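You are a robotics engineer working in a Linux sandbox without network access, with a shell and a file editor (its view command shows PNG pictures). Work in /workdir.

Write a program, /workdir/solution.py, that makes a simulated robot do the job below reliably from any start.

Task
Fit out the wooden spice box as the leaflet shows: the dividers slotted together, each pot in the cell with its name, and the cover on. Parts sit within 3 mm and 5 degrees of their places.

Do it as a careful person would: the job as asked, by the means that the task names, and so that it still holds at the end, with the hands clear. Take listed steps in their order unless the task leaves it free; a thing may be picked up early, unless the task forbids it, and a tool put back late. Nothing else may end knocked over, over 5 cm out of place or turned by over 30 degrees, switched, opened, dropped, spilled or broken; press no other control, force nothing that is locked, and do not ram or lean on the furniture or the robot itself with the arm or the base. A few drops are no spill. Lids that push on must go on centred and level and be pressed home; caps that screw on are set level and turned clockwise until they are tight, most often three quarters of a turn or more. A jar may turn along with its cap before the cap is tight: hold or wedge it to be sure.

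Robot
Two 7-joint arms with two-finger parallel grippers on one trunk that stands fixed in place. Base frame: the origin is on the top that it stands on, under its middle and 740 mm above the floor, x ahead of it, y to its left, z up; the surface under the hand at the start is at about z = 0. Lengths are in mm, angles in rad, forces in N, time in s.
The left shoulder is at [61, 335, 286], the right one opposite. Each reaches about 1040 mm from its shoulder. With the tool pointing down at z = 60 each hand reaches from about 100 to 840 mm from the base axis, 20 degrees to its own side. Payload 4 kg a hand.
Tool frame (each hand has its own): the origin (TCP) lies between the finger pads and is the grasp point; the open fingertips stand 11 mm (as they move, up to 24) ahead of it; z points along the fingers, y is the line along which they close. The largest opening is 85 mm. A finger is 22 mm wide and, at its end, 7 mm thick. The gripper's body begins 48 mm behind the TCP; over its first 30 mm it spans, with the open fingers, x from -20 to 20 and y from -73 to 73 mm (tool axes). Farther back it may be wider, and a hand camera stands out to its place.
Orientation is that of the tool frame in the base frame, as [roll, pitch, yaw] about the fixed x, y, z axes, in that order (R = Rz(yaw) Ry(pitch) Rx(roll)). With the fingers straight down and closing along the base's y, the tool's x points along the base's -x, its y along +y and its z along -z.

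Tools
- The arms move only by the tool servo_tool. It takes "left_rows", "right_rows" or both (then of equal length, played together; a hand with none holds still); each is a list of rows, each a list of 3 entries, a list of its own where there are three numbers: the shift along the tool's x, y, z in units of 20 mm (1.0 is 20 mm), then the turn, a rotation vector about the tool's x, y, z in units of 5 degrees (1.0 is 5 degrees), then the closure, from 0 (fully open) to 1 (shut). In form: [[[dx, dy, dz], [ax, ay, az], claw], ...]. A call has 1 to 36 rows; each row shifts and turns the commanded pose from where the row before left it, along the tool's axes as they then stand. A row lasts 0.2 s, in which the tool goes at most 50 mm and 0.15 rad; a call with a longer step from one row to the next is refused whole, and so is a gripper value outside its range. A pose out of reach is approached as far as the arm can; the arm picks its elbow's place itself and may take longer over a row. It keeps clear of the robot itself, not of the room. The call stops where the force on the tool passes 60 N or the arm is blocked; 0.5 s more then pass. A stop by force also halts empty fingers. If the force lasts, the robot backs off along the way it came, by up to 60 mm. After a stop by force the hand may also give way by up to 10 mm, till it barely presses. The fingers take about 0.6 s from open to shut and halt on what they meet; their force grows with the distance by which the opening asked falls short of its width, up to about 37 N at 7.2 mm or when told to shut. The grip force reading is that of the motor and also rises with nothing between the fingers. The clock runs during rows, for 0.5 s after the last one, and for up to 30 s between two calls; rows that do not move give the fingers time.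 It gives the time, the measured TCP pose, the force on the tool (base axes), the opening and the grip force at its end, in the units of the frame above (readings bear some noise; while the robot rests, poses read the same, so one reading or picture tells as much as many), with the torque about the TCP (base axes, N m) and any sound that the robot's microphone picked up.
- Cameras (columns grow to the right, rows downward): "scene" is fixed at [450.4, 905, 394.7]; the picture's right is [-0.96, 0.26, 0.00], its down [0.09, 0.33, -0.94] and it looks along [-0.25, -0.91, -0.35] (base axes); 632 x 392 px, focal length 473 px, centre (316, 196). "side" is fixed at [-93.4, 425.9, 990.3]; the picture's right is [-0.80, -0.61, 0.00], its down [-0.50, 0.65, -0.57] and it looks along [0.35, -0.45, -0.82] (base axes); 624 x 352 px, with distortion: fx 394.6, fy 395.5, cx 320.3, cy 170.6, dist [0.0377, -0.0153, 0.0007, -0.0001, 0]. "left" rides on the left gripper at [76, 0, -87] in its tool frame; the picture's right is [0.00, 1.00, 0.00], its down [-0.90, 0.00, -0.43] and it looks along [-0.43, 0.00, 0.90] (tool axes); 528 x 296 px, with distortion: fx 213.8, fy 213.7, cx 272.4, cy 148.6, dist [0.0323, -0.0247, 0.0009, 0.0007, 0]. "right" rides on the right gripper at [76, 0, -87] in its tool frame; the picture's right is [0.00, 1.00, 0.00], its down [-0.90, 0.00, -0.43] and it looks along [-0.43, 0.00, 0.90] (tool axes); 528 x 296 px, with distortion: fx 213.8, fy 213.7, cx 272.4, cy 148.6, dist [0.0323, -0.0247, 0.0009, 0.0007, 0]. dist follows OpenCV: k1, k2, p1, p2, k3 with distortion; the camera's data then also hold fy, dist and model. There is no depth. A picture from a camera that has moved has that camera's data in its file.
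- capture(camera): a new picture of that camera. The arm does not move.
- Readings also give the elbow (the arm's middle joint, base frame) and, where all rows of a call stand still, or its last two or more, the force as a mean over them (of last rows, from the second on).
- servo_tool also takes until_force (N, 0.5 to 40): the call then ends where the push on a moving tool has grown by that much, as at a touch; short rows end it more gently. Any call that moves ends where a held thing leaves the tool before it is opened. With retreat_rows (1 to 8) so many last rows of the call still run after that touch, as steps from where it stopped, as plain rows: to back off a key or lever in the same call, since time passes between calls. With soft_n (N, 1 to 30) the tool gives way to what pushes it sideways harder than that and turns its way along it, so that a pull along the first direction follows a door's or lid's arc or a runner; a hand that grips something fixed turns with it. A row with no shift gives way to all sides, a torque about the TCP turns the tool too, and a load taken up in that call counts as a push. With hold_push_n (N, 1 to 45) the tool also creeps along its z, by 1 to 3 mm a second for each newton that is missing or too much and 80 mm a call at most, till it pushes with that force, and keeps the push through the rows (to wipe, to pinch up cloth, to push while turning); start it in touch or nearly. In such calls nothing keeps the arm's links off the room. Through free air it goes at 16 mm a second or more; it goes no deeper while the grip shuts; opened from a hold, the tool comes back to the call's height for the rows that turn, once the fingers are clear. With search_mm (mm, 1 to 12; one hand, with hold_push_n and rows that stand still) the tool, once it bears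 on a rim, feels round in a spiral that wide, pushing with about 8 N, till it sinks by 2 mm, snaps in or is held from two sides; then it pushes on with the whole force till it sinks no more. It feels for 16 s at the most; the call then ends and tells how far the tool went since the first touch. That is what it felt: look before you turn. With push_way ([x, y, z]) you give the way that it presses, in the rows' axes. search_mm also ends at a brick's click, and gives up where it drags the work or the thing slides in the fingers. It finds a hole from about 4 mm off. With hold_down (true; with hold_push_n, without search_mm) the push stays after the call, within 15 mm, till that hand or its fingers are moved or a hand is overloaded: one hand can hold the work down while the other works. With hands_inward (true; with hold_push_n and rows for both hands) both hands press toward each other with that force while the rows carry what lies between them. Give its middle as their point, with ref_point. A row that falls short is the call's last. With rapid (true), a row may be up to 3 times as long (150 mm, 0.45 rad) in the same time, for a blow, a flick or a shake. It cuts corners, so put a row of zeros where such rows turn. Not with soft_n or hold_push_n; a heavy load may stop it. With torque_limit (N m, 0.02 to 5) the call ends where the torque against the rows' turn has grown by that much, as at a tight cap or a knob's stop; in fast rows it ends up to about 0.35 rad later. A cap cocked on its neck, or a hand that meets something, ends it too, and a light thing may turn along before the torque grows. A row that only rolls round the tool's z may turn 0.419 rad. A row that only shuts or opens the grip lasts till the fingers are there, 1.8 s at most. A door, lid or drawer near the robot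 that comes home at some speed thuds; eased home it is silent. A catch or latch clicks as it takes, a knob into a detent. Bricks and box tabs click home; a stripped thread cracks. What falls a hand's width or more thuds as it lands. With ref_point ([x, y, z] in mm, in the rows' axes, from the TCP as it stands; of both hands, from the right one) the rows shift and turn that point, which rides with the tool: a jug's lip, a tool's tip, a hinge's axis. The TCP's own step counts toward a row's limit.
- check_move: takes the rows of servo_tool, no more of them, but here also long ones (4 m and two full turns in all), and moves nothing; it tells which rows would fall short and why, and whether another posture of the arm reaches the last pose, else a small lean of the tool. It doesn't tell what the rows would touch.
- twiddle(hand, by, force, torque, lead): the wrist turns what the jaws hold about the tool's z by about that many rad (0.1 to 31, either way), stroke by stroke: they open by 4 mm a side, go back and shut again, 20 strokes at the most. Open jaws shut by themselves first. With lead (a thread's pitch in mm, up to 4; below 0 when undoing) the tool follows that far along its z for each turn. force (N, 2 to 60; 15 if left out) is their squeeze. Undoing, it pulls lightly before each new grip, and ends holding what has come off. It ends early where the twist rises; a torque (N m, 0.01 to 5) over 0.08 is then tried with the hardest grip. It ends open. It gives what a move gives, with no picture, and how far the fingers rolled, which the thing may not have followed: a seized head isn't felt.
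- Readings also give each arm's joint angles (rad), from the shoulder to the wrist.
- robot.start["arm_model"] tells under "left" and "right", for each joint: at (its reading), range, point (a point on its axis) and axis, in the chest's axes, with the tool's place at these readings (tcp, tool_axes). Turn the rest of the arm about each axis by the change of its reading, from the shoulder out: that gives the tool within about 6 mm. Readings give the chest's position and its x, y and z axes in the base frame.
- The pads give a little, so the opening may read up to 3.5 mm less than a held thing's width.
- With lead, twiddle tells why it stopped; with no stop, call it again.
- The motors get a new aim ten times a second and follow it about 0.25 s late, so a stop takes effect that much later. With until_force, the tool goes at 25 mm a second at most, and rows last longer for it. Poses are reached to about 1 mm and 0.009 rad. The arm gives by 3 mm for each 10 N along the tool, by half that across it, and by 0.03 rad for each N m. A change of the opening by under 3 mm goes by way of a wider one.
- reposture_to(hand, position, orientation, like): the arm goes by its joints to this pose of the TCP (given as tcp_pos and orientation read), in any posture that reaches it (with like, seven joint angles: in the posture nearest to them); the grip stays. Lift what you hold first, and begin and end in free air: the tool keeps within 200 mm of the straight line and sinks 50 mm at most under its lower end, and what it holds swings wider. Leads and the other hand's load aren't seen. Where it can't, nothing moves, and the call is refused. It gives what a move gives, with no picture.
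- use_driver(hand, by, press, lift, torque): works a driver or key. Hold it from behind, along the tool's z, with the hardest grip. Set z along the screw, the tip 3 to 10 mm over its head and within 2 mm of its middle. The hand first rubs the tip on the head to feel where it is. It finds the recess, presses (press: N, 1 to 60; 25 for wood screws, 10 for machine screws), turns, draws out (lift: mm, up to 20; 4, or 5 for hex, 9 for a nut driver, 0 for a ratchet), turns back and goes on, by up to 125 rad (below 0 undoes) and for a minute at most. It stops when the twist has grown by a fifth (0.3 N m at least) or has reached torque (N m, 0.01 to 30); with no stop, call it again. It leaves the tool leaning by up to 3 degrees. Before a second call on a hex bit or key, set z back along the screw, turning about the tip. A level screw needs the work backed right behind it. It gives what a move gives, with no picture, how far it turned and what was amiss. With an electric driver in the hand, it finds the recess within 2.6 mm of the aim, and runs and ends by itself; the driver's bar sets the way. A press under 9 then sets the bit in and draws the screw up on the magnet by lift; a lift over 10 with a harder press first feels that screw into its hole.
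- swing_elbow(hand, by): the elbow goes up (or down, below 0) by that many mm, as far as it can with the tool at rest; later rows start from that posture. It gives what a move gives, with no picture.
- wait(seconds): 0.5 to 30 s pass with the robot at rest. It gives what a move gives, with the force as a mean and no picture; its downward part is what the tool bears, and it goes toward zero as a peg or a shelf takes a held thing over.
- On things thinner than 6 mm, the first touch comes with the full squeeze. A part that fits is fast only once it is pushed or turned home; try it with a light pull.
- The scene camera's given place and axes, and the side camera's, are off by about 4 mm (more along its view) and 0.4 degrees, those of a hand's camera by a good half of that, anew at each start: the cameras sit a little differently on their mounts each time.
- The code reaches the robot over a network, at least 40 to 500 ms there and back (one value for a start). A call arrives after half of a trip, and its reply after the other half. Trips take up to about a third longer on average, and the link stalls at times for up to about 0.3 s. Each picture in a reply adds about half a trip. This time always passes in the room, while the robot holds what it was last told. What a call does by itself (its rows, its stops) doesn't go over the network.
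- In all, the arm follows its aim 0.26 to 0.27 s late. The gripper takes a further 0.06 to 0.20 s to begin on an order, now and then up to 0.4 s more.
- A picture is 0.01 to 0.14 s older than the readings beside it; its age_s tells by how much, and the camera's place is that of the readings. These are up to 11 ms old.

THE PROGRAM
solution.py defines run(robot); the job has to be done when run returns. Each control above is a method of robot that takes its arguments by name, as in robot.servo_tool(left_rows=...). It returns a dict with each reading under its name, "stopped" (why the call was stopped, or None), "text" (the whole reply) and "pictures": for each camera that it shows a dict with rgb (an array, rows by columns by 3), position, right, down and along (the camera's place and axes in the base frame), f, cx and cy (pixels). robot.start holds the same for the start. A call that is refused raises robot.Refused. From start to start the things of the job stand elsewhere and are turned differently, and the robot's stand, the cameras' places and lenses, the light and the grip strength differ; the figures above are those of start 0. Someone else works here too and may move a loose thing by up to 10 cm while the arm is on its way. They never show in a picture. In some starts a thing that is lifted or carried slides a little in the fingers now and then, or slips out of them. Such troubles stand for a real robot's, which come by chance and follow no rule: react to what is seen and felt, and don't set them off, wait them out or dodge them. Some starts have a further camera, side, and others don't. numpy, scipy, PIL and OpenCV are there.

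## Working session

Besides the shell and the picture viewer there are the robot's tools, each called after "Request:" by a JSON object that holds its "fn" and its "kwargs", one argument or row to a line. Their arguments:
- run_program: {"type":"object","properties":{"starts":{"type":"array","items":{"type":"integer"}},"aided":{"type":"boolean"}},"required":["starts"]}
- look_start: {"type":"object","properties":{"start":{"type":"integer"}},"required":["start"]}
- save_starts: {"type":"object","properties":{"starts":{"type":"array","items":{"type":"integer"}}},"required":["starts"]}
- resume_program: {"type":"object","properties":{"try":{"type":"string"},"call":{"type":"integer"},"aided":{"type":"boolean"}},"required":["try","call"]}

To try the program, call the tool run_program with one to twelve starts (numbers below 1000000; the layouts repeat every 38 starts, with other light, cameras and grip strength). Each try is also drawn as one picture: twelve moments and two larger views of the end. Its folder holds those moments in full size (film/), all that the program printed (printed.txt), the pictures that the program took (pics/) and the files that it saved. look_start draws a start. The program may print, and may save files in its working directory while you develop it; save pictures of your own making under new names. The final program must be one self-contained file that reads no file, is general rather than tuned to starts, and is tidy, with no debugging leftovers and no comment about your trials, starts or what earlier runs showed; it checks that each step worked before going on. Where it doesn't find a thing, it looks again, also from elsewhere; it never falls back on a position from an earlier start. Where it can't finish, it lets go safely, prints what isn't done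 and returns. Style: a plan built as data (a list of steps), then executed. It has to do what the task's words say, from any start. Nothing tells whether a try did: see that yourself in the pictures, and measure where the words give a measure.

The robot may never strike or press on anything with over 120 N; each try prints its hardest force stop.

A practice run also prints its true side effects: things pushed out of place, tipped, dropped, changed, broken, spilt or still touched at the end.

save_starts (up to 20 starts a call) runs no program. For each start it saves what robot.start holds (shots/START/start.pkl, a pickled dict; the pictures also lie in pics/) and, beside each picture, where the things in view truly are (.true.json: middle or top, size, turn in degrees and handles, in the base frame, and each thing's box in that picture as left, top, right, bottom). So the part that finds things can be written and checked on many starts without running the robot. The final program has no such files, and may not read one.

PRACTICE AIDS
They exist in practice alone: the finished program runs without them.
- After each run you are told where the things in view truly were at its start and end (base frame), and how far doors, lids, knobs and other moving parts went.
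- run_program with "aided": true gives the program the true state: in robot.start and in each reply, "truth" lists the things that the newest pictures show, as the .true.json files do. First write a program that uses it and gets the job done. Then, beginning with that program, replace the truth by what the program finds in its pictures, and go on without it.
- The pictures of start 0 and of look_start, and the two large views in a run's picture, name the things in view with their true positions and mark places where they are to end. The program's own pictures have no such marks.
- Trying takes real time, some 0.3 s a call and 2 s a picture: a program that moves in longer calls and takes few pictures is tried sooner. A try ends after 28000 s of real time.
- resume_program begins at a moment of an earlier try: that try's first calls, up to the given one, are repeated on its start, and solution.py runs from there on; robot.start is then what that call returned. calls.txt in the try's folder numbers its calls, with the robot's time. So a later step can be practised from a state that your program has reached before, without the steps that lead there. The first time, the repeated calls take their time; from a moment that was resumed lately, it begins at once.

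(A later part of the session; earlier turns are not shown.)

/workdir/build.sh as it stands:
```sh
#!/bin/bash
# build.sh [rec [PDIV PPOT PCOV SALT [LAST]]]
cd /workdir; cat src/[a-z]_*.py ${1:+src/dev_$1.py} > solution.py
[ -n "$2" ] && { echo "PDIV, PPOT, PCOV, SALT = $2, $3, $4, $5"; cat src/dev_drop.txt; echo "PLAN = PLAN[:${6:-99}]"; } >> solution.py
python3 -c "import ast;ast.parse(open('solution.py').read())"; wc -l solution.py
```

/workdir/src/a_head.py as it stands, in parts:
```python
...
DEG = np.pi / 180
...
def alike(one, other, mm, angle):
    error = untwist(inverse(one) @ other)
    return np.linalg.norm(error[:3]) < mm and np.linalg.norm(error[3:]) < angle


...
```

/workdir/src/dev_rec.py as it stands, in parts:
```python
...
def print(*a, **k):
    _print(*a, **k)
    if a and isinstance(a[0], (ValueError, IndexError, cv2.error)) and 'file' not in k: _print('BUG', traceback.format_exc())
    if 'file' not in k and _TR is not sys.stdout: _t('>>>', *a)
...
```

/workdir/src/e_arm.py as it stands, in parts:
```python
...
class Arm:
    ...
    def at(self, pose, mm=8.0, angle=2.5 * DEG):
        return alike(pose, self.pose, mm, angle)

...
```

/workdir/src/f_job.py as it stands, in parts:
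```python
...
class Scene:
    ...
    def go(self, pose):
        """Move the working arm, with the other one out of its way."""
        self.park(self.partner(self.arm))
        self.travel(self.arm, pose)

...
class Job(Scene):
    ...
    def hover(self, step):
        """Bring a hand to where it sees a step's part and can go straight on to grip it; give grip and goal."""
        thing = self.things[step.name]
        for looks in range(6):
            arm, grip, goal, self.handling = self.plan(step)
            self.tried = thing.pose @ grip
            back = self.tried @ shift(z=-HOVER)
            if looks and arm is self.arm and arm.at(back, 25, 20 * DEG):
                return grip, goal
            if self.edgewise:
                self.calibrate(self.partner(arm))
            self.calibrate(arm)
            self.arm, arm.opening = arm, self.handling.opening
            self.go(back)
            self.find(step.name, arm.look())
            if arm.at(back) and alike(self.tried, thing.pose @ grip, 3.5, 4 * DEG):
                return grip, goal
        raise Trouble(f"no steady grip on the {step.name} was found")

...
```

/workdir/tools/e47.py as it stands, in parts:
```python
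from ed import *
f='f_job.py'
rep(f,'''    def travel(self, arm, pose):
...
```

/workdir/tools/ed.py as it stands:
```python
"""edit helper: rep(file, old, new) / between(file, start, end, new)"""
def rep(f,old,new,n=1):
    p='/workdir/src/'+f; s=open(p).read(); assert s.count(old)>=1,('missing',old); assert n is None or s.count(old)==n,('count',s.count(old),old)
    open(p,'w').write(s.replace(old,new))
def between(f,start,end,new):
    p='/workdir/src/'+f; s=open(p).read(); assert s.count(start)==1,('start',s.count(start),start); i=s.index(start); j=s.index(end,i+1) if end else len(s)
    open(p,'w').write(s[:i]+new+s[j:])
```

```bash
cd /workdir/tools; cat > e48.py <<'E'
from ed import *
f='f_job.py'
rep(f,'''            if arm.at(back) and alike(self.tried, thing.pose @ grip, 3.5, 4 * DEG):
                return grip, goal
''','''            if alike(self.tried, thing.pose @ grip, 3.5, 4 * DEG):
                if not arm.at(back):
                    self.go(back)
                return grip, goal
''')
E
python3 e48.py; cd ..; ./build.sh rec; cp -r src hist/v19; python3 - <<'E'
used={42,44,46,50,51,54,57,61,65,68,71,75,76,77,78,79,81,83,85,86,87,90,91,93,94,96,97,98,100,101,102,104,105,107,108,110,111,112,118,120,122,126,133,137,141,144,147,151,179,184,155,171,160,172,182,185,189,157,166}
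from collections import Counter
c=Counter(u%38 for u in used); print(sorted((c[k],k) for k in range(38)))
E
```

```text
2310 solution.py
[(1, 0), (1, 1), (1, 2), (1, 7), (1, 9), (1, 10), (1, 11), (1, 13), (1, 15), (1, 16), (1, 17), (1, 18), (1, 21), (1, 22), (1, 24), (1, 25), (1, 26), (1, 28), (1, 29), (1, 31), (1, 34), (1, 35), (1, 36), (2, 3), (2, 4), (2, 5), (2, 6), (2, 12), (2, 14), (2, 20), (2, 23), (2, 32), (3, 8), (3, 19), (3, 27), (3, 30), (3, 33), (3, 37)]
```

Request:
{"fn": "run_program", "kwargs": {
  "starts": [190,191,192,197,199,200,201,203,205,206,207,208]
}}

```text
start 190: the program ran to its end; ended at 521 s after 301 calls; force stops 0; side effects: none; picture: runs/037_start190/film.png
truly, at the start (base frame, mm): wooden spice box middle [356.0, -93.0, 19.0], turned 177.0 degrees; long divider middle [383.0, 364.0, 25.0], turned -95.0 degrees; short divider middle [335.0, 368.0, 25.0], turned -95.0 degrees; short divider middle [431.0, 359.0, 25.0], turned -95.0 degrees; turmeric pot middle [498.0, -460.0, 24.0], turned -11.0 degrees; chilli pot middle [362.0, -517.0, 24.0], turned 122.0 degrees; cardamom pot middle [329.0, -241.0, 36.0], turned 99.0 degrees; salt pot middle [493.0, -296.0, 24.0], turned 56.0 degrees; mustard pot middle [227.0, -357.0, 24.0], turned 93.0 degrees; cumin pot middle [215.0, -269.0, 24.0], turned -129.0 degrees; glazed cover middle [239.0, 137.0, 38.0], turned 98.0 degrees; spice box leaflet middle [592.0, -8.0, 133.0], turned -88.0 degrees; jar board middle [365.0, -350.0, 6.0], turned -90.0 degrees; divider board middle [373.0, 244.0, 11.0], turned -95.0 degrees
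truly, at the end (base frame, mm): wooden spice box middle [356.0, -93.0, 19.0], turned 177.0 degrees; long divider middle [357.0, -93.0, 21.0], turned 177.0 degrees; short divider middle [324.0, -92.0, 21.0], turned 87.0 degrees; short divider middle [389.0, -95.0, 21.0], turned 87.0 degrees; turmeric pot middle [419.0, -129.0, 32.0], turned 176.0 degrees; chilli pot middle [354.0, -127.0, 32.0], turned 177.0 degrees; cardamom pot middle [291.0, -121.0, 32.0], turned 177.0 degrees; salt pot middle [423.0, -65.0, 32.0], turned 176.0 degrees; mustard pot middle [358.0, -61.0, 32.0], turned 178.0 degrees; cumin pot middle [294.0, -59.0, 32.0], turned 177.0 degrees; glazed cover middle [356.0, -94.0, 61.0], turned 177.0 degrees
Done: install the long divider
Done: install the left divider
Done: install the right divider
Done: install the turmeric
Done: install the chilli
Done: install the cardamom
Done: install the salt
Done: install the mustard
Done: install the cumin
Done: look over the turmeric
Done: look over the chilli
Done: look over the cardamom
Done: look over the salt
Done: look over the mustard
Done: look over the cumin
Done: install the cover
clock 521 calls 301 cpu 52

start 191: the program ran to its end; ended at 766 s after 396 calls; force stops 0; side effects: none; picture: runs/037_start191/film.png
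truly, at the start (base frame, mm): wooden spice box middle [307.0, -130.0, 19.0], turned -142.0 degrees; long divider middle [415.0, 350.0, 25.0], turned -90.0 degrees; short divider middle [367.0, 350.0, 25.0], turned -90.0 degrees; short divider middle [463.0, 350.0, 25.0], turned -90.0 degrees; turmeric pot middle [548.0, -483.0, 24.0], turned -106.0 degrees; chilli pot middle [255.0, -313.0, 24.0], turned 96.0 degrees; cardamom pot middle [268.0, -392.0, 24.0], turned 79.0 degrees; salt pot middle [364.0, -549.0, 30.0], turned -74.0 degrees; mustard pot middle [286.0, -521.0, 24.0], turned -165.0 degrees; cumin pot middle [479.0, -320.0, 36.0], turned -156.0 degrees; glazed cover middle [261.0, 149.0, 37.0], turned -32.0 degrees; spice box leaflet middle [651.0, -120.0, 133.0], turned -89.0 degrees; jar board middle [415.0, -400.0, 6.0], turned -90.0 degrees; divider board middle [415.0, 230.0, 11.0], turned -90.0 degrees
truly, at the end (base frame, mm): wooden spice box middle [308.0, -129.0, 19.0], turned -142.0 degrees; long divider middle [308.0, -129.0, 21.0], turned 38.0 degrees; short divider middle [282.0, -148.0, 21.0], turned -52.0 degrees; short divider middle [333.0, -109.0, 21.0], turned -52.0 degrees; turmeric pot middle [379.0, -116.0, 32.0], turned -142.0 degrees; chilli pot middle [327.0, -153.0, 32.0], turned -142.0 degrees; cardamom pot middle [277.0, -195.0, 32.0], turned -142.0 degrees; salt pot middle [339.0, -64.0, 32.0], turned -143.0 degrees; mustard pot middle [288.0, -103.0, 32.0], turned -142.0 degrees; cumin pot middle [237.0, -142.0, 32.0], turned -143.0 degrees; glazed cover middle [307.0, -129.0, 61.0], turned 38.0 degrees; jar board middle [415.0, -400.0, 6.0], turned -90.0 degrees
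Done: install the long divider
Done: install the left divider
Done: install the right divider
Done: install the turmeric
Done: install the chilli
Done: install the cardamom
Done: install the salt
Done: install the mustard
Done: install the cumin
Done: look over the turmeric
Done: look over the chilli
Done: look over the cardamom
Done: look over the salt
Done: look over the mustard
Done: look over the cumin
Done: install the cover
clock 766 calls 396 cpu 78

start 192: the program ran to its end; ended at 625 s after 312 calls; force stops 0; side effects: none; picture: runs/037_start192/film.png
truly, at the start (base frame, mm): wooden spice box middle [335.0, -130.0, 19.0], turned -90.0 degrees; long divider middle [421.0, 348.0, 25.0], turned -89.0 degrees; short divider middle [373.0, 347.0, 25.0], turned -89.0 degrees; short divider middle [469.0, 349.0, 25.0], turned -89.0 degrees; turmeric pot middle [490.0, -409.0, 36.0], turned -96.0 degrees; chilli pot middle [373.0, -552.0, 24.0], turned 74.0 degrees; cardamom pot middle [478.0, -328.0, 36.0], turned -145.0 degrees; salt pot middle [281.0, -334.0, 24.0], turned -12.0 degrees; mustard pot middle [509.0, -549.0, 24.0], turned 2.0 degrees; cumin pot middle [372.0, -344.0, 36.0], turned 31.0 degrees; glazed cover middle [263.0, 116.0, 37.0], turned -162.0 degrees; jar board middle [415.0, -400.0, 6.0], turned -90.0 degrees; spice box leaflet middle [638.0, -19.0, 133.0], turned -89.0 degrees; divider board middle [423.0, 228.0, 11.0], turned -89.0 degrees
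truly, at the end (base frame, mm): wooden spice box middle [335.0, -130.0, 19.0], turned -90.0 degrees; long divider middle [335.0, -130.0, 21.0], turned -90.0 degrees; short divider middle [334.0, -162.0, 21.0], turned 0.0 degrees; short divider middle [335.0, -98.0, 21.0], turned -180.0 degrees; turmeric pot middle [366.0, -66.0, 32.0], turned -90.0 degrees; chilli pot middle [366.0, -131.0, 32.0], turned -90.0 degrees; cardamom pot middle [366.0, -194.0, 32.0], turned -91.0 degrees; salt pot middle [303.0, -66.0, 32.0], turned -90.0 degrees; mustard pot middle [303.0, -129.0, 32.0], turned -89.0 degrees; cumin pot middle [303.0, -195.0, 32.0], turned -91.0 degrees; glazed cover middle [334.0, -129.0, 61.0], turned 90.0 degrees; jar board middle [415.0, -400.0, 6.0], turned -90.0 degrees
Done: install the long divider
Done: install the left divider
Done: install the right divider
Done: install the turmeric
Done: install the chilli
Done: install the cardamom
Done: install the salt
Done: install the mustard
Done: install the cumin
Done: look over the turmeric
Done: look over the chilli
Done: look over the cardamom
Done: look over the salt
Done: look over the mustard
Done: look over the cumin
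Done: install the cover
clock 625 calls 312 cpu 56

start 197: the program ran to its end; ended at 572 s after 343 calls; force stops 0; side effects: none; picture: runs/037_start197/film.png
truly, at the start (base frame, mm): wooden spice box middle [386.0, -131.0, 19.0], turned 153.0 degrees; long divider middle [415.0, 350.0, 25.0], turned -90.0 degrees; short divider middle [367.0, 350.0, 25.0], turned -90.0 degrees; short divider middle [463.0, 350.0, 25.0], turned -90.0 degrees; turmeric pot middle [468.0, -306.0, 36.0], turned -143.0 degrees; chilli pot middle [558.0, -342.0, 24.0], turned -123.0 degrees; cardamom pot middle [289.0, -346.0, 24.0], turned 105.0 degrees; salt pot middle [371.0, -515.0, 36.0], turned 132.0 degrees; mustard pot middle [496.0, -570.0, 24.0], turned -174.0 degrees; cumin pot middle [418.0, -382.0, 36.0], turned -179.0 degrees; glazed cover middle [285.0, 98.0, 38.0], turned 0.0 degrees; spice box leaflet middle [645.0, -53.0, 133.0], turned -90.0 degrees; jar board middle [415.0, -400.0, 6.0], turned -90.0 degrees; divider board middle [415.0, 230.0, 11.0], turned -90.0 degrees
truly, at the end (base frame, mm): wooden spice box middle [386.0, -131.0, 19.0], turned 153.0 degrees; long divider middle [386.0, -131.0, 21.0], turned 154.0 degrees; short divider middle [358.0, -117.0, 21.0], turned -117.0 degrees; short divider middle [415.0, -145.0, 21.0], turned 64.0 degrees; turmeric pot middle [430.0, -188.0, 32.0], turned 154.0 degrees; chilli pot middle [371.0, -159.0, 32.0], turned 153.0 degrees; cardamom pot middle [315.0, -130.0, 32.0], turned 154.0 degrees; salt pot middle [458.0, -130.0, 32.0], turned 153.0 degrees; mustard pot middle [400.0, -101.0, 32.0], turned 153.0 degrees; cumin pot middle [341.0, -73.0, 32.0], turned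 154.0 degrees; glazed cover middle [387.0, -131.0, 61.0], turned -27.0 degrees; jar board middle [415.0, -400.0, 6.0], turned -90.0 degrees
Done: install the long divider
Done: install the left divider
Done: install the right divider
the turmeric has moved
Done: install the turmeric
Done: install the chilli
Done: install the cardamom
Done: install the salt
Done: install the mustard
Done: install the cumin
Done: look over the turmeric
Done: look over the chilli
Done: look over the cardamom
Done: look over the salt
Done: look over the mustard
Done: look over the cumin
Done: install the cover
clock 572 calls 343 cpu 67

start 199: the program ran to its end; ended at 576 s after 299 calls; force stops 0; side effects: none; picture: runs/037_start199/film.png
truly, at the start (base frame, mm): wooden spice box middle [296.0, -119.0, 19.0], turned -180.0 degrees; long divider middle [370.0, 360.0, 25.0], turned -94.0 degrees; short divider middle [323.0, 364.0, 25.0], turned -94.0 degrees; short divider middle [418.0, 357.0, 25.0], turned -94.0 degrees; turmeric pot middle [325.0, -241.0, 36.0], turned -1.0 degrees; chilli pot middle [501.0, -409.0, 24.0], turned -89.0 degrees; cardamom pot middle [512.0, -332.0, 24.0], turned -41.0 degrees; salt pot middle [412.0, -286.0, 36.0], turned 174.0 degrees; mustard pot middle [329.0, -517.0, 24.0], turned 62.0 degrees; cumin pot middle [212.0, -370.0, 24.0], turned 156.0 degrees; glazed cover middle [298.0, 149.0, 42.0], turned -89.0 degrees; jar board middle [365.0, -350.0, 6.0], turned -90.0 degrees; spice box leaflet middle [583.0, -46.0, 133.0], turned -92.0 degrees; divider board middle [361.0, 241.0, 11.0], turned -94.0 degrees
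truly, at the end (base frame, mm): wooden spice box middle [296.0, -119.0, 19.0], turned -180.0 degrees; long divider middle [296.0, -120.0, 21.0], turned -180.0 degrees; short divider middle [264.0, -120.0, 21.0], turned 91.0 degrees; short divider middle [328.0, -120.0, 21.0], turned 91.0 degrees; turmeric pot middle [360.0, -151.0, 32.0], turned -180.0 degrees; chilli pot middle [295.0, -151.0, 32.0], turned -179.0 degrees; cardamom pot middle [231.0, -151.0, 32.0], turned 180.0 degrees; salt pot middle [360.0, -87.0, 32.0], turned -180.0 degrees; mustard pot middle [296.0, -86.0, 32.0], turned -179.0 degrees; cumin pot middle [231.0, -89.0, 32.0], turned -180.0 degrees; glazed cover middle [295.0, -119.0, 61.0], turned 0.0 degrees
Done: install the long divider
Done: install the left divider
Done: install the right divider
Done: install the turmeric
Done: install the chilli
Done: install the cardamom
the salt has moved
Done: install the salt
Done: install the mustard
Done: install the cumin
Done: look over the turmeric
Done: look over the chilli
Done: look over the cardamom
Done: look over the salt
Done: look over the mustard
Done: look over the cumin
Done: install the cover
clock 576 calls 299 cpu 58

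start 200: the program ran to its end; ended at 542 s after 316 calls; force stops 0; side effects: none; picture: runs/037_start200/film.png
truly, at the start (base frame, mm): wooden spice box middle [326.0, -93.0, 19.0], turned -18.0 degrees; long divider middle [365.0, 400.0, 25.0], turned -90.0 degrees; short divider middle [317.0, 400.0, 25.0], turned -90.0 degrees; short divider middle [413.0, 400.0, 25.0], turned -90.0 degrees; turmeric pot middle [230.0, -313.0, 24.0], turned 124.0 degrees; chilli pot middle [222.0, -399.0, 24.0], turned -18.0 degrees; cardamom pot middle [496.0, -316.0, 24.0], turned 88.0 degrees; salt pot middle [402.0, -262.0, 36.0], turned -106.0 degrees; mustard pot middle [375.0, -516.0, 24.0], turned -95.0 degrees; cumin pot middle [494.0, -392.0, 24.0], turned 98.0 degrees; glazed cover middle [212.0, 191.0, 36.0], turned 102.0 degrees; spice box leaflet middle [577.0, -3.0, 133.0], turned -91.0 degrees; jar board middle [365.0, -350.0, 6.0], turned -90.0 degrees; divider board middle [365.0, 280.0, 11.0], turned -90.0 degrees
truly, at the end (base frame, mm): wooden spice box middle [326.0, -93.0, 19.0], turned -18.0 degrees; long divider middle [326.0, -93.0, 21.0], turned 162.0 degrees; short divider middle [357.0, -104.0, 21.0], turned 72.0 degrees; short divider middle [295.0, -83.0, 21.0], turned -108.0 degrees; turmeric pot middle [275.0, -43.0, 32.0], turned -19.0 degrees; chilli pot middle [336.0, -63.0, 32.0], turned -18.0 degrees; cardamom pot middle [396.0, -83.0, 32.0], turned -18.0 degrees; salt pot middle [255.0, -103.0, 32.0], turned -17.0 degrees; mustard pot middle [316.0, -123.0, 32.0], turned -19.0 degrees; cumin pot middle [377.0, -144.0, 32.0], turned -18.0 degrees; glazed cover middle [327.0, -94.0, 61.0], turned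 162.0 degrees
Done: install the long divider
Done: install the left divider
Done: install the right divider
Done: install the turmeric
Done: install the chilli
Done: install the cardamom
Done: install the salt
Done: install the mustard
Done: install the cumin
Done: look over the turmeric
Done: look over the chilli
Done: look over the cardamom
Done: look over the salt
Done: look over the mustard
Done: look over the cumin
Done: install the cover
clock 542 calls 316 cpu 59

start 201: the program ran to its end; ended at 515 s after 281 calls; force stops 0; side effects: none; picture: runs/037_start201/film.png
truly, at the start (base frame, mm): wooden spice box middle [373.0, -121.0, 19.0], turned -7.0 degrees; long divider middle [415.0, 342.0, 25.0], turned -93.0 degrees; short divider middle [367.0, 344.0, 25.0], turned -93.0 degrees; short divider middle [463.0, 339.0, 25.0], turned -93.0 degrees; turmeric pot middle [407.0, -580.0, 24.0], turned -135.0 degrees; chilli pot middle [286.0, -385.0, 24.0], turned 8.0 degrees; cardamom pot middle [501.0, -504.0, 36.0], turned -80.0 degrees; salt pot middle [281.0, -489.0, 24.0], turned 11.0 degrees; mustard pot middle [470.0, -428.0, 36.0], turned 65.0 degrees; cumin pot middle [237.0, -296.0, 24.0], turned -16.0 degrees; glazed cover middle [305.0, 108.0, 39.0], turned 70.0 degrees; spice box leaflet middle [645.0, -67.0, 133.0], turned -89.0 degrees; jar board middle [431.0, -394.0, 6.0], turned -90.0 degrees; divider board middle [409.0, 222.0, 11.0], turned -93.0 degrees
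truly, at the end (base frame, mm): wooden spice box middle [373.0, -121.0, 19.0], turned -7.0 degrees; long divider middle [372.0, -121.0, 21.0], turned 173.0 degrees; short divider middle [404.0, -126.0, 21.0], turned 83.0 degrees; short divider middle [341.0, -118.0, 21.0], turned -97.0 degrees; turmeric pot middle [313.0, -82.0, 32.0], turned -7.0 degrees; chilli pot middle [377.0, -89.0, 32.0], turned -7.0 degrees; cardamom pot middle [441.0, -98.0, 32.0], turned -8.0 degrees; salt pot middle [305.0, -144.0, 32.0], turned -8.0 degrees; mustard pot middle [368.0, -153.0, 32.0], turned -8.0 degrees; cumin pot middle [433.0, -162.0, 32.0], turned -7.0 degrees; glazed cover middle [372.0, -122.0, 61.0], turned -7.0 degrees
Done: install the long divider
Done: install the left divider
Done: install the right divider
Done: install the turmeric
Done: install the chilli
Done: install the cardamom
Done: install the salt
Done: install the mustard
Done: install the cumin
Done: look over the turmeric
Done: look over the chilli
Done: look over the cardamom
Done: look over the salt
Done: look over the mustard
Done: look over the cumin
Done: install the cover
clock 515 calls 281 cpu 56

start 203: the program ran to its end; ended at 1271 s after 602 calls; force stops 0; side effects: none; picture: runs/037_start203/film.png
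truly, at the start (base frame, mm): wooden spice box middle [185.0, -80.0, 19.0], turned -90.0 degrees; long divider middle [271.0, 395.0, 25.0], turned -89.0 degrees; short divider middle [223.0, 394.0, 25.0], turned -89.0 degrees; short divider middle [319.0, 396.0, 25.0], turned -89.0 degrees; turmeric pot middle [208.0, -241.0, 36.0], turned -126.0 degrees; chilli pot middle [404.0, -313.0, 24.0], turned 0.0 degrees; cardamom pot middle [340.0, -141.0, 24.0], turned -43.0 degrees; salt pot middle [196.0, -526.0, 25.0], turned 1.0 degrees; mustard pot middle [378.0, -437.0, 24.0], turned 46.0 degrees; cumin pot middle [120.0, -419.0, 24.0], turned 96.0 degrees; glazed cover middle [100.0, 153.0, 36.0], turned -173.0 degrees; spice box leaflet middle [492.0, -25.0, 133.0], turned -88.0 degrees; jar board middle [265.0, -350.0, 6.0], turned -90.0 degrees
truly, at the end (base frame, mm): wooden spice box middle [185.0, -80.0, 19.0], turned -90.0 degrees; long divider middle [185.0, -80.0, 21.0], turned 90.0 degrees; short divider middle [185.0, -112.0, 21.0], turned -180.0 degrees; short divider middle [186.0, -48.0, 21.0], turned -180.0 degrees; turmeric pot middle [218.0, -16.0, 32.0], turned -90.0 degrees; chilli pot middle [217.0, -79.0, 32.0], turned -90.0 degrees; cardamom pot middle [218.0, -145.0, 32.0], turned -90.0 degrees; salt pot middle [153.0, -17.0, 32.0], turned -90.0 degrees; mustard pot middle [154.0, -80.0, 32.0], turned -90.0 degrees; cumin pot middle [152.0, -144.0, 32.0], turned -89.0 degrees; glazed cover middle [185.0, -79.0, 61.0], turned -90.0 degrees
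Done: install the long divider
Done: install the left divider
Done: install the right divider
Done: install the turmeric
Done: install the chilli
Done: install the cardamom
Done: install the salt
Done: install the mustard
Done: install the cumin
Done: look over the turmeric
Done: look over the chilli
Done: look over the cardamom
Done: look over the salt
Done: look over the mustard
Done: look over the cumin
Done: install the cover
clock 1271 calls 602 cpu 187

start 205: the program ran to its end; ended at 534 s after 297 calls; force stops 0; side effects: none; picture: runs/037_start205/film.png
truly, at the start (base frame, mm): wooden spice box middle [367.0, -138.0, 19.0], turned 19.0 degrees; long divider middle [401.0, 338.0, 25.0], turned -87.0 degrees; short divider middle [353.0, 336.0, 25.0], turned -87.0 degrees; short divider middle [449.0, 340.0, 25.0], turned -87.0 degrees; turmeric pot middle [254.0, -308.0, 24.0], turned 68.0 degrees; chilli pot middle [522.0, -395.0, 30.0], turned -167.0 degrees; cardamom pot middle [277.0, -386.0, 24.0], turned -81.0 degrees; salt pot middle [280.0, -491.0, 24.0], turned 40.0 degrees; mustard pot middle [402.0, -380.0, 36.0], turned -62.0 degrees; cumin pot middle [553.0, -474.0, 24.0], turned -23.0 degrees; glazed cover middle [365.0, 121.0, 42.0], turned 91.0 degrees; spice box leaflet middle [616.0, -44.0, 133.0], turned -91.0 degrees; jar board middle [415.0, -400.0, 6.0], turned -90.0 degrees; divider board middle [407.0, 218.0, 11.0], turned -87.0 degrees
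truly, at the end (base frame, mm): wooden spice box middle [367.0, -138.0, 19.0], turned 19.0 degrees; long divider middle [367.0, -138.0, 21.0], turned 19.0 degrees; short divider middle [397.0, -128.0, 21.0], turned 109.0 degrees; short divider middle [337.0, -149.0, 21.0], turned 109.0 degrees; turmeric pot middle [295.0, -128.0, 32.0], turned 21.0 degrees; chilli pot middle [355.0, -107.0, 32.0], turned 20.0 degrees; cardamom pot middle [417.0, -86.0, 32.0], turned 20.0 degrees; salt pot middle [317.0, -190.0, 32.0], turned 19.0 degrees; mustard pot middle [378.0, -167.0, 32.0], turned 20.0 degrees; cumin pot middle [437.0, -146.0, 32.0], turned 20.0 degrees; glazed cover middle [366.0, -138.0, 61.0], turned -161.0 degrees; jar board middle [415.0, -400.0, 6.0], turned -90.0 degrees
Done: install the long divider
Done: install the left divider
Done: install the right divider
Done: install the turmeric
Done: install the chilli
Done: install the cardamom
Done: install the salt
Done: install the mustard
Done: install the cumin
Done: look over the turmeric
Done: look over the chilli
Done: look over the cardamom
Done: look over the salt
Done: look over the mustard
Done: look over the cumin
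Done: install the cover
clock 534 calls 297 cpu 57

start 206: the program ran to its end; ended at 545 s after 338 calls; force stops 0; side effects: none; picture: runs/037_start206/film.png
truly, at the start (base frame, mm): wooden spice box middle [335.0, -130.0, 19.0], turned -90.0 degrees; long divider middle [417.0, 344.0, 25.0], turned -91.0 degrees; short divider middle [369.0, 344.0, 25.0], turned -91.0 degrees; short divider middle [465.0, 343.0, 25.0], turned -91.0 degrees; turmeric pot middle [392.0, -440.0, 36.0], turned 118.0 degrees; chilli pot middle [307.0, -520.0, 30.0], turned -10.0 degrees; cardamom pot middle [251.0, -300.0, 24.0], turned 99.0 degrees; salt pot middle [433.0, -569.0, 24.0], turned -70.0 degrees; mustard pot middle [479.0, -237.0, 24.0], turned -130.0 degrees; cumin pot middle [332.0, -311.0, 36.0], turned -13.0 degrees; glazed cover middle [245.0, 140.0, 36.0], turned -128.0 degrees; spice box leaflet middle [637.0, -7.0, 133.0], turned -92.0 degrees; jar board middle [415.0, -400.0, 6.0], turned -90.0 degrees; divider board middle [415.0, 224.0, 11.0], turned -91.0 degrees
truly, at the end (base frame, mm): wooden spice box middle [335.0, -130.0, 19.0], turned -90.0 degrees; long divider middle [335.0, -130.0, 21.0], turned 90.0 degrees; short divider middle [334.0, -162.0, 21.0], turned 0.0 degrees; short divider middle [336.0, -98.0, 21.0], turned -180.0 degrees; turmeric pot middle [368.0, -66.0, 32.0], turned -90.0 degrees; chilli pot middle [367.0, -131.0, 32.0], turned -90.0 degrees; cardamom pot middle [367.0, -196.0, 32.0], turned -90.0 degrees; salt pot middle [303.0, -65.0, 32.0], turned -90.0 degrees; mustard pot middle [305.0, -129.0, 32.0], turned -90.0 degrees; cumin pot middle [303.0, -193.0, 32.0], turned -91.0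 degrees; glazed cover middle [336.0, -131.0, 61.0], turned 90.0 degrees; jar board middle [415.0, -400.0, 6.0], turned -90.0 degrees
Done: install the long divider
Done: install the left divider
Done: install the right divider
Done: install the turmeric
Done: install the chilli
Done: install the cardamom
Done: install the salt
Done: install the mustard
Done: install the cumin
Done: look over the turmeric
Done: look over the chilli
Done: look over the cardamom
Done: look over the salt
Done: look over the mustard
Done: look over the cumin
Done: install the cover
clock 545 calls 338 cpu 66

start 207: the program ran to its end; ended at 576 s after 314 calls; force stops 0; side effects: none; picture: runs/037_start207/film.png
truly, at the start (base frame, mm): wooden spice box middle [245.0, -134.0, 19.0], turned 49.0 degrees; long divider middle [415.0, 350.0, 25.0], turned -90.0 degrees; short divider middle [367.0, 350.0, 25.0], turned -90.0 degrees; short divider middle [463.0, 350.0, 25.0], turned -90.0 degrees; turmeric pot middle [535.0, -345.0, 24.0], turned 117.0 degrees; chilli pot middle [308.0, -365.0, 30.0], turned -3.0 degrees; cardamom pot middle [282.0, -466.0, 24.0], turned -38.0 degrees; salt pot middle [409.0, -572.0, 24.0], turned -113.0 degrees; mustard pot middle [438.0, -285.0, 36.0], turned 137.0 degrees; cumin pot middle [494.0, -198.0, 24.0], turned 168.0 degrees; glazed cover middle [253.0, 131.0, 37.0], turned -164.0 degrees; spice box leaflet middle [635.0, -80.0, 133.0], turned -90.0 degrees; jar board middle [415.0, -400.0, 6.0], turned -90.0 degrees; divider board middle [415.0, 230.0, 11.0], turned -90.0 degrees
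truly, at the end (base frame, mm): wooden spice box middle [245.0, -134.0, 19.0], turned 49.0 degrees; long divider middle [245.0, -134.0, 21.0], turned 48.0 degrees; short divider middle [223.0, -158.0, 21.0], turned -41.0 degrees; short divider middle [266.0, -110.0, 21.0], turned -42.0 degrees; turmeric pot middle [179.0, -160.0, 32.0], turned 49.0 degrees; chilli pot middle [221.0, -112.0, 32.0], turned 49.0 degrees; cardamom pot middle [264.0, -65.0, 32.0], turned 48.0 degrees; salt pot middle [227.0, -203.0, 32.0], turned 47.0 degrees; mustard pot middle [269.0, -156.0, 32.0], turned 49.0 degrees; cumin pot middle [310.0, -107.0, 32.0], turned 48.0 degrees; glazed cover middle [244.0, -134.0, 61.0], turned -131.0 degrees; jar board middle [415.0, -400.0, 6.0], turned -90.0 degrees
Done: install the long divider
Done: install the left divider
Done: install the right divider
Done: install the turmeric
Done: install the chilli
Done: install the cardamom
Done: install the salt
Done: install the mustard
Done: install the cumin
Done: look over the turmeric
Done: look over the chilli
Done: look over the cardamom
Done: look over the salt
Done: look over the mustard
Done: look over the cumin
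Done: install the cover
clock 576 calls 314 cpu 60

start 208: the program ran to its end; ended at 663 s after 350 calls; force stops 0; side effects: none; picture: runs/037_start208/film.png
truly, at the start (base frame, mm): wooden spice box middle [335.0, -130.0, 19.0], turned -90.0 degrees; long divider middle [410.0, 339.0, 25.0], turned -92.0 degrees; short divider middle [362.0, 340.0, 25.0], turned -92.0 degrees; short divider middle [458.0, 337.0, 25.0], turned -92.0 degrees; turmeric pot middle [489.0, -369.0, 36.0], turned 29.0 degrees; chilli pot middle [475.0, -502.0, 36.0], turned -83.0 degrees; cardamom pot middle [385.0, -574.0, 24.0], turned -18.0 degrees; salt pot middle [242.0, -329.0, 24.0], turned -128.0 degrees; mustard pot middle [271.0, -421.0, 24.0], turned -35.0 degrees; cumin pot middle [315.0, -325.0, 31.0], turned 10.0 degrees; glazed cover middle [346.0, 119.0, 42.0], turned 166.0 degrees; spice box leaflet middle [630.0, -29.0, 133.0], turned -84.0 degrees; jar board middle [418.0, -395.0, 6.0], turned -88.0 degrees; divider board middle [406.0, 219.0, 11.0], turned -92.0 degrees
truly, at the end (base frame, mm): wooden spice box middle [335.0, -130.0, 19.0], turned -90.0 degrees; long divider middle [335.0, -130.0, 21.0], turned 90.0 degrees; short divider middle [336.0, -162.0, 21.0], turned -180.0 degrees; short divider middle [335.0, -98.0, 21.0], turned -180.0 degrees; turmeric pot middle [366.0, -65.0, 32.0], turned -90.0 degrees; chilli pot middle [368.0, -131.0, 32.0], turned -90.0 degrees; cardamom pot middle [367.0, -196.0, 32.0], turned -91.0 degrees; salt pot middle [302.0, -67.0, 32.0], turned -89.0 degrees; mustard pot middle [303.0, -131.0, 32.0], turned -90.0 degrees; cumin pot middle [304.0, -195.0, 32.0], turned -90.0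 degrees; glazed cover middle [336.0, -131.0, 61.0], turned 90.0 degrees; jar board middle [418.0, -395.0, 6.0], turned -88.0 degrees
Done: install the long divider
Done: install the left divider
Done: install the right divider
Done: install the turmeric
Done: install the chilli
Done: install the cardamom
Done: install the salt
Done: install the mustard
the cumin is not between the fingers
Done: install the cumin
Done: look over the turmeric
Done: look over the chilli
Done: look over the cardamom
Done: look over the salt
Done: look over the mustard
Done: look over the cumin
Done: install the cover
clock 662 calls 350 cpu 77
```

```bash
cd /workdir; grep -E "plan |>>>|search |sits |set_aside>step" runs/037_start203/trace.txt | sed -E 's/ J \[[^]]*\]//; s/  +/ /g; s/\([0-9.]+s\)//; s/STOP.*/STOP/; s/ F \[[^]]*\]//' | sed -n '/install the right divider/,/Done: install the cumin/p' | cut -c1-110 | head -90; grep -c -i blocked runs/037*/trace.txt | grep -v ':0'
```

```text
>>> Done: install the right divider
 plan turmeric left open 58 least 0 tool [ 208.2 -240.6 66.1] lean 0 
 sits turmeric True [-1. 0.6 -0.1 0. 0. 0.3] 
>>> Done: install the turmeric
 plan chilli right open 58 least 0 tool [ 404.1 -312.6 54.1] lean 0 
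 sits chilli True [-1.3 0.3 -0.1 0. 0. -0.1] 
>>> Done: install the chilli
 plan cardamom left open 58 least 0 tool [ 340.5 -140.8 54.1] lean 0 
 sits cardamom True [ 0.3 0.9 -0.1 0. 0. -0.3] 
>>> Done: install the cardamom
 plan salt right open 58 least 0 tool [ 202.9 -526.4 53.5] lean 13 
#211 431s install>set_aside>step r[12] [ 486.5 -541.8 68.5] gap 47.8 
#212 435s install>set_aside>step r[20] [ 487. -542.5 52.8] gap 47.8 STOP
 plan salt right open 58 least 0 tool [ 485.9 -541.7 52.7] lean 0 
 plan salt right open 58 least 0 tool [ 464.7 -550.7 34.7] lean 45 
 plan salt right open 58 least 0 tool [ 481.5 -538.2 52.4] lean 6 
#232 478s install>set_aside>step r[12] [ 486.6 -540.2 68.1] gap 48.2 
#233 482s install>set_aside>step r[20] [ 487. -540.3 53. ] gap 48.2 STOP
 plan salt right open 58 least 0 tool [ 486.6 -540.1 53.1] lean 0 
 plan salt right open 58 least 0 tool [ 490.9 -543.4 55.9] lean 1 
#249 514s install>set_aside>step r[12] [ 486.7 -540.6 68.1] gap 47.8 
#250 518s install>set_aside>step r[20] [ 485.9 -540.6 53.8] gap 47.8 STOP
 search salt at [ 485.9 -540.8] True [ 503.4 -524. 24.5 -44.7 90. ] 
 plan salt right open 58 least 0 tool [ 486.7 -540.9 52.6] lean 0 
#272 565s install>set_aside>step r[12] [ 486. -541.7 68.3] gap 48.3 
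#273 568s install>set_aside>step r[20] [ 486.8 -541.1 53.1] gap 48.3 STOP
 plan salt right open 58 least 0 tool [ 486. -540.2 53.1] lean 0 
#289 596s install>set_aside>step r[12] [ 487.7 -539.6 66.8] gap 48.1 
#290 599s install>set_aside>step r[20] [ 487.5 -540. 52.3] gap 48.1 STOP
 plan salt right open 58 least 0 tool [ 471.9 -554.7 35. ] lean 45 
 plan salt right open 58 least 0 tool [ 488.3 -543.2 52.7] lean 6 
#308 636s install>set_aside>step r[12] [ 485.8 -540.9 67.8] gap 47.8 
#309 640s install>set_aside>step r[20] [ 485.8 -541.2 52.7] gap 47.8 STOP
 search salt at [ 485.6 -540.9] True [ 506.7 -527.7 24.5 -44. 90. ] 
 plan salt right open 58 least 0 tool [ 490.2 -544.8 52.6] lean 0 
#331 686s install>set_aside>step r[12] [ 485.7 -540.2 65.9] gap 48.4 
#332 690s install>set_aside>step r[20] [ 485.6 -539.9 52.5] gap 48.4 STOP
 plan salt right open 58 least 0 tool [ 470.8 -555.4 35. ] lean 45 
 plan salt right open 58 least 0 tool [ 483. -537.1 52.4] lean 7 
#350 727s install>set_aside>step r[12] [ 487.1 -541.4 67.7] gap 48.4 
#351 731s install>set_aside>step r[20] [ 487.5 -541.2 53.1] gap 48.4 STOP
 plan salt right open 58 least 0 tool [ 471.6 -555.8 35.5] lean 45 
 plan salt right open 58 least 0 tool [ 484.6 -539.5 52.5] lean 5 
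#369 768s install>set_aside>step r[12] [ 485.7 -538.6 68.3] gap 48.0 
#370 772s install>set_aside>step r[20] [ 485.5 -539.3 52.9] gap 48.0 STOP
 search salt at [ 485.8 -539.8] True [ 504.3 -524.3 24.5 136.4 90. ] 
 plan salt right open 58 least 0 tool [ 487.7 -541.3 52.6] lean 0 
#392 818s install>set_aside>step r[12] [ 487.5 -541. 67.2] gap 47.9 
#393 822s install>set_aside>step r[20] [ 487.6 -540.6 52.9] gap 47.9 STOP
 plan salt right open 58 least 0 tool [ 471.9 -555.2 35.1] lean 45 
 plan salt right open 58 least 0 tool [ 492.1 -545.4 52.8] lean 1 
#411 861s install>set_aside>step r[12] [ 486.4 -539.9 68.3] gap 48.0 
#412 864s install>set_aside>step r[20] [ 487.5 -540.3 53.5] gap 48.0 STOP
 plan salt right open 58 least 0 tool [ 471.8 -555.1 35. ] lean 45 
 plan salt right open 58 least 0 tool [ 485.3 -539.2 52.8] lean 3 
#430 903s install>set_aside>step r[12] [ 486.1 -539.8 66.8] gap 48.3 
#431 906s install>set_aside>step r[20] [ 486.3 -540.1 52.3] gap 48.3 STOP
 search salt at [ 485.9 -539.6] True [ 504.7 -524.5 24.5 -44.4 90. ] 
 plan salt right open 58 least 0 tool [ 488. -541.4 52.6] lean 0 
#453 955s install>set_aside>step r[12] [ 486.5 -540.2 66.5] gap 48.0 
#454 958s install>set_aside>step r[20] [ 486. -539.3 51.9] gap 48.0 STOP
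 plan salt right open 58 least 0 tool [ 470.7 -554.5 35. ] lean 45 
 plan salt right open 58 least 0 tool [ 490.1 -544.1 52.6] lean 7 
#472 998s install>set_aside>step r[12] [ 487.1 -540.9 68.1] gap 47.9 
#473 1001s install>set_aside>step r[20] [ 487.2 -540.8 53.7] gap 47.9 STOP
 plan salt right open 58 least 0 tool [ 471.6 -555.4 35.7] lean 45 
 plan salt right open 58 least 0 tool [ 468.2 -553.1 34.9] lean 45 
#490 1041s install>set_aside>step r[12] [ 440.5 -722.9 61.4] gap 49.8 
#491 1044s install>set_aside>step r[20] [ 440.9 -723.4 46.9] gap 49.8 STOP
 search salt at [ 438.7 -732.5] True [ 439.5 -732.7 -0. 45. 0. ] 
 plan salt right open 58 least 0 tool [ 439.5 -732.7 54.1] lean 0 
 sits salt True [ 1.3 -0.5 -0. 0. 0. -0.4] 
>>> Done: install the salt
 plan mustard right open 58 least 0 tool [ 379. -436.8 54.1] lean 0 
 sits mustard True [ 0.3 0.7 -0. 0. 0. 0.8] 
>>> Done: install the mustard
 plan cumin right open 58 least 0 tool [ 123.6 -426.7 50. ] lean 30 
 sits cumin True [-0.6 -0.7 -0. 0. 0. 1.4] 
>>> Done: install the cumin
```

```bash
cd /workdir; sed -n '/Done: install the cardamom/,/^#275/p' runs/037_start203/trace.txt | grep -v -E "travel>go|PIC.*look_out|slide>follow|recover>step|let_go" | sed -E 's/ J \[[^]]*\]//; s/  +/ /g; s/\([0-9.]+s\)//; s/STOP.*/STOP/; s/ F \[[^]]*\]//' | cut -c1-120 | head -80; cat tools/pv.py
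```

```text
>>> Done: install the cardamom
 plan salt right open 58 least 0 tool [ 202.9 -526.4 53.5] lean 13 
#201 413s PIC right try_step>install>hover
 refine salt 0.94 [ 196. -502.7 24.5 1.7 90. ] 
 locate salt [ 196. -502.7 24.5 1.7 90. ] 
#202 416s install>pick_up>slide r[5] [ 208. -525.3 79.5] gap 58.4 
#203 416s PIC right try_step>install>pick_up
 refine salt 0.74 [ 195.3 -503. 24.5 1.9 90. ] 
#204 419s install>pick_up>feel r[9] [ 202.2 -527.5 51.8] gap 58.4 
#205 419s PIC right try_step>install>pick_up
 refine salt 0.59 [ 195.2 -503.2 24.5 1.2 90. ] 
#206 421s pick_up>take>set_opening r[1] [ 202.3 -527.6 52. ] gap 47.8 
#207 423s install>pick_up>step r[5] [ 201.9 -527.1 82.8] gap 47.8 
#209 426s PIC right install>set_aside>glance
 check_hold grip [ -1.1 -23.8 28. 62.3 -80.4 80.5] 
#210 428s install>set_aside>slide r[3] [ 486.8 -542. 122.9] gap 47.8 
#211 431s install>set_aside>step r[12] [ 486.5 -541.8 68.5] gap 47.8 
#212 435s install>set_aside>step r[20] [ 487. -542.5 52.8] gap 47.8 STOP
 plan salt right open 58 least 0 tool [ 485.9 -541.7 52.7] lean 0 
#218 446s PIC right try_step>install>hover
 refine salt 0.34 [ 502.8 -524.9 24.6 -45.6 90.2] 
 locate salt [ 496.2 -518.1 24.5 136. 90. ] 
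 plan salt right open 58 least 0 tool [ 464.7 -550.7 34.7] lean 45 
#220 453s PIC right try_step>install>hover
 refine salt 0.98 [ 496.1 -519.2 24.5 135.4 90. ] 
 locate salt [ 496.1 -519.2 24.5 135.4 90. ] 
 plan salt right open 58 least 0 tool [ 481.5 -538.2 52.4] lean 6 
#222 462s PIC right try_step>install>hover
 refine salt 0.97 [ 496.6 -518.3 24.5 136.2 90. ] 
 locate salt [ 496.6 -518.3 24.5 136.2 90. ] 
#223 464s install>pick_up>slide r[5] [ 485.2 -539.5 80.1] gap 58.0 
#224 464s PIC right try_step>install>pick_up
 refine salt 0.76 [ 495.7 -517.8 24.5 136.3 90. ] 
#225 467s install>pick_up>feel r[9] [ 480.5 -537.6 52.3] gap 58.0 
#226 467s PIC right try_step>install>pick_up
 refine salt 0.66 [ 495.4 -517.8 24.5 136.1 90. ] 
#227 469s pick_up>take>set_opening r[1] [ 480.8 -537.6 52.6] gap 48.2 
#228 471s install>pick_up>step r[5] [ 480.7 -538.3 82.8] gap 48.2 
#230 473s PIC right install>set_aside>glance
 check_hold grip [ -0.4 -23.8 27.8 76.1 -58.3 58.2] 
#231 475s install>set_aside>slide r[3] [ 486.3 -540.2 121.2] gap 48.2 
#232 478s install>set_aside>step r[12] [ 486.6 -540.2 68.1] gap 48.2 
#233 482s install>set_aside>step r[20] [ 487. -540.3 53. ] gap 48.2 STOP
 plan salt right open 58 least 0 tool [ 486.6 -540.1 53.1] lean 0 
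#239 494s PIC right try_step>install>hover
 refine salt 0.85 [ 507.2 -526.7 27.5 132.9 89.2] 
 locate salt [ 507.2 -526.7 27.5 132.9 89.2] 
 plan salt right open 58 least 0 tool [ 490.9 -543.4 55.9] lean 1 
#240 500s install>pick_up>slide r[5] [ 490.3 -543.3 82.5] gap 58.1 
#241 500s PIC right try_step>install>pick_up
 refine salt 0.67 [ 505.6 -525.1 24.5 136.2 90. ] 
#242 503s install>pick_up>feel r[9] [ 488.7 -542.5 53.5] gap 58.1 
#243 503s PIC right try_step>install>pick_up
 refine salt 0.64 [ 505.4 -525.5 24.5 135.5 90. ] 
#244 506s pick_up>take>set_opening r[1] [ 488.9 -542.5 53.7] gap 47.8 
#245 508s install>pick_up>step r[5] [ 489.6 -542.5 83.5] gap 47.8 
#247 509s PIC right install>set_aside>glance
 check_hold grip [ 0.2 -23.8 28.9 76.1 -58.1 58.3] 
#248 511s install>set_aside>slide r[3] [ 485.9 -539.6 124. ] gap 47.8 
#249 514s install>set_aside>step r[12] [ 486.7 -540.6 68.1] gap 47.8 
#250 518s install>set_aside>step r[20] [ 485.9 -540.6 53.8] gap 47.8 STOP
#256 526s PIC right seek>search>look_at
#258 529s PIC right seek>search>look_at
#260 536s PIC right seek>search>look_at
 search salt at [ 485.9 -540.8] True [ 503.4 -524. 24.5 -44.7 90. ] 
 plan salt right open 58 least 0 tool [ 486.7 -540.9 52.6] lean 0 
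#262 549s PIC right try_step>install>hover
 refine salt 0.92 [ 503.5 -523.7 24.5 -44. 90. ] 
 locate salt [ 503.5 -523.7 24.5 -44. 90. ] 
#263 551s install>pick_up>slide r[5] [ 487.1 -541.4 79.9] gap 58.0 
#264 551s PIC right try_step>install>pick_up
 refine salt 0.66 [ 502.8 -523.8 24.5 -44.3 90. ] 
#265 554s install>pick_up>feel r[8] [ 487. -541.2 52.8] gap 58.0 
#266 554s PIC right try_step>install>pick_up
 refine salt 0.62 [ 502.7 -523.7 24.5 -44.7 90. ] 
#267 556s pick_up>take>set_opening r[1] [ 487.2 -541.4 53.2] gap 48.3 
#268 558s install>pick_up>step r[5] [ 486.4 -542.3 82.9] gap 48.3 
#270 560s PIC right install>set_aside>glance
 check_hold grip [ -1. -23.8 28.1 68.9 69.4 -69. ] 
#271 561s install>set_aside>slide r[3] [ 486.5 -541.1 122.1] gap 48.3 
# pv.py RUN NAME N... : pictures with the thing's fitted edges (as estimated after that picture)
from rl import *
import sys
r=Run(sys.argv[1]); name=sys.argv[2]; ims=[]
for n in map(int,sys.argv[3:]):
    v=r.view(n); T=r.after(n)
    if name=='-': im=show(v,1.1)
    else:
        if r.snap(n)['held']==name: T=dict(T); T[name]=Thing(T[name].kind,v.tool@(r.snap(min([m for m in r.pics if m>n]))['grip']))
        im=overlay(v,[T[name]],[t for k,t in T.items() if k!=name],k=2,pad=int(os.environ.get('PAD',40)))
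    im=im.copy(); cv2.putText(im,str(n),(4,16),0,.6,(0,255,255),2); ims.append(im)
mosaic(ims,int(os.environ.get('C',3)))
```

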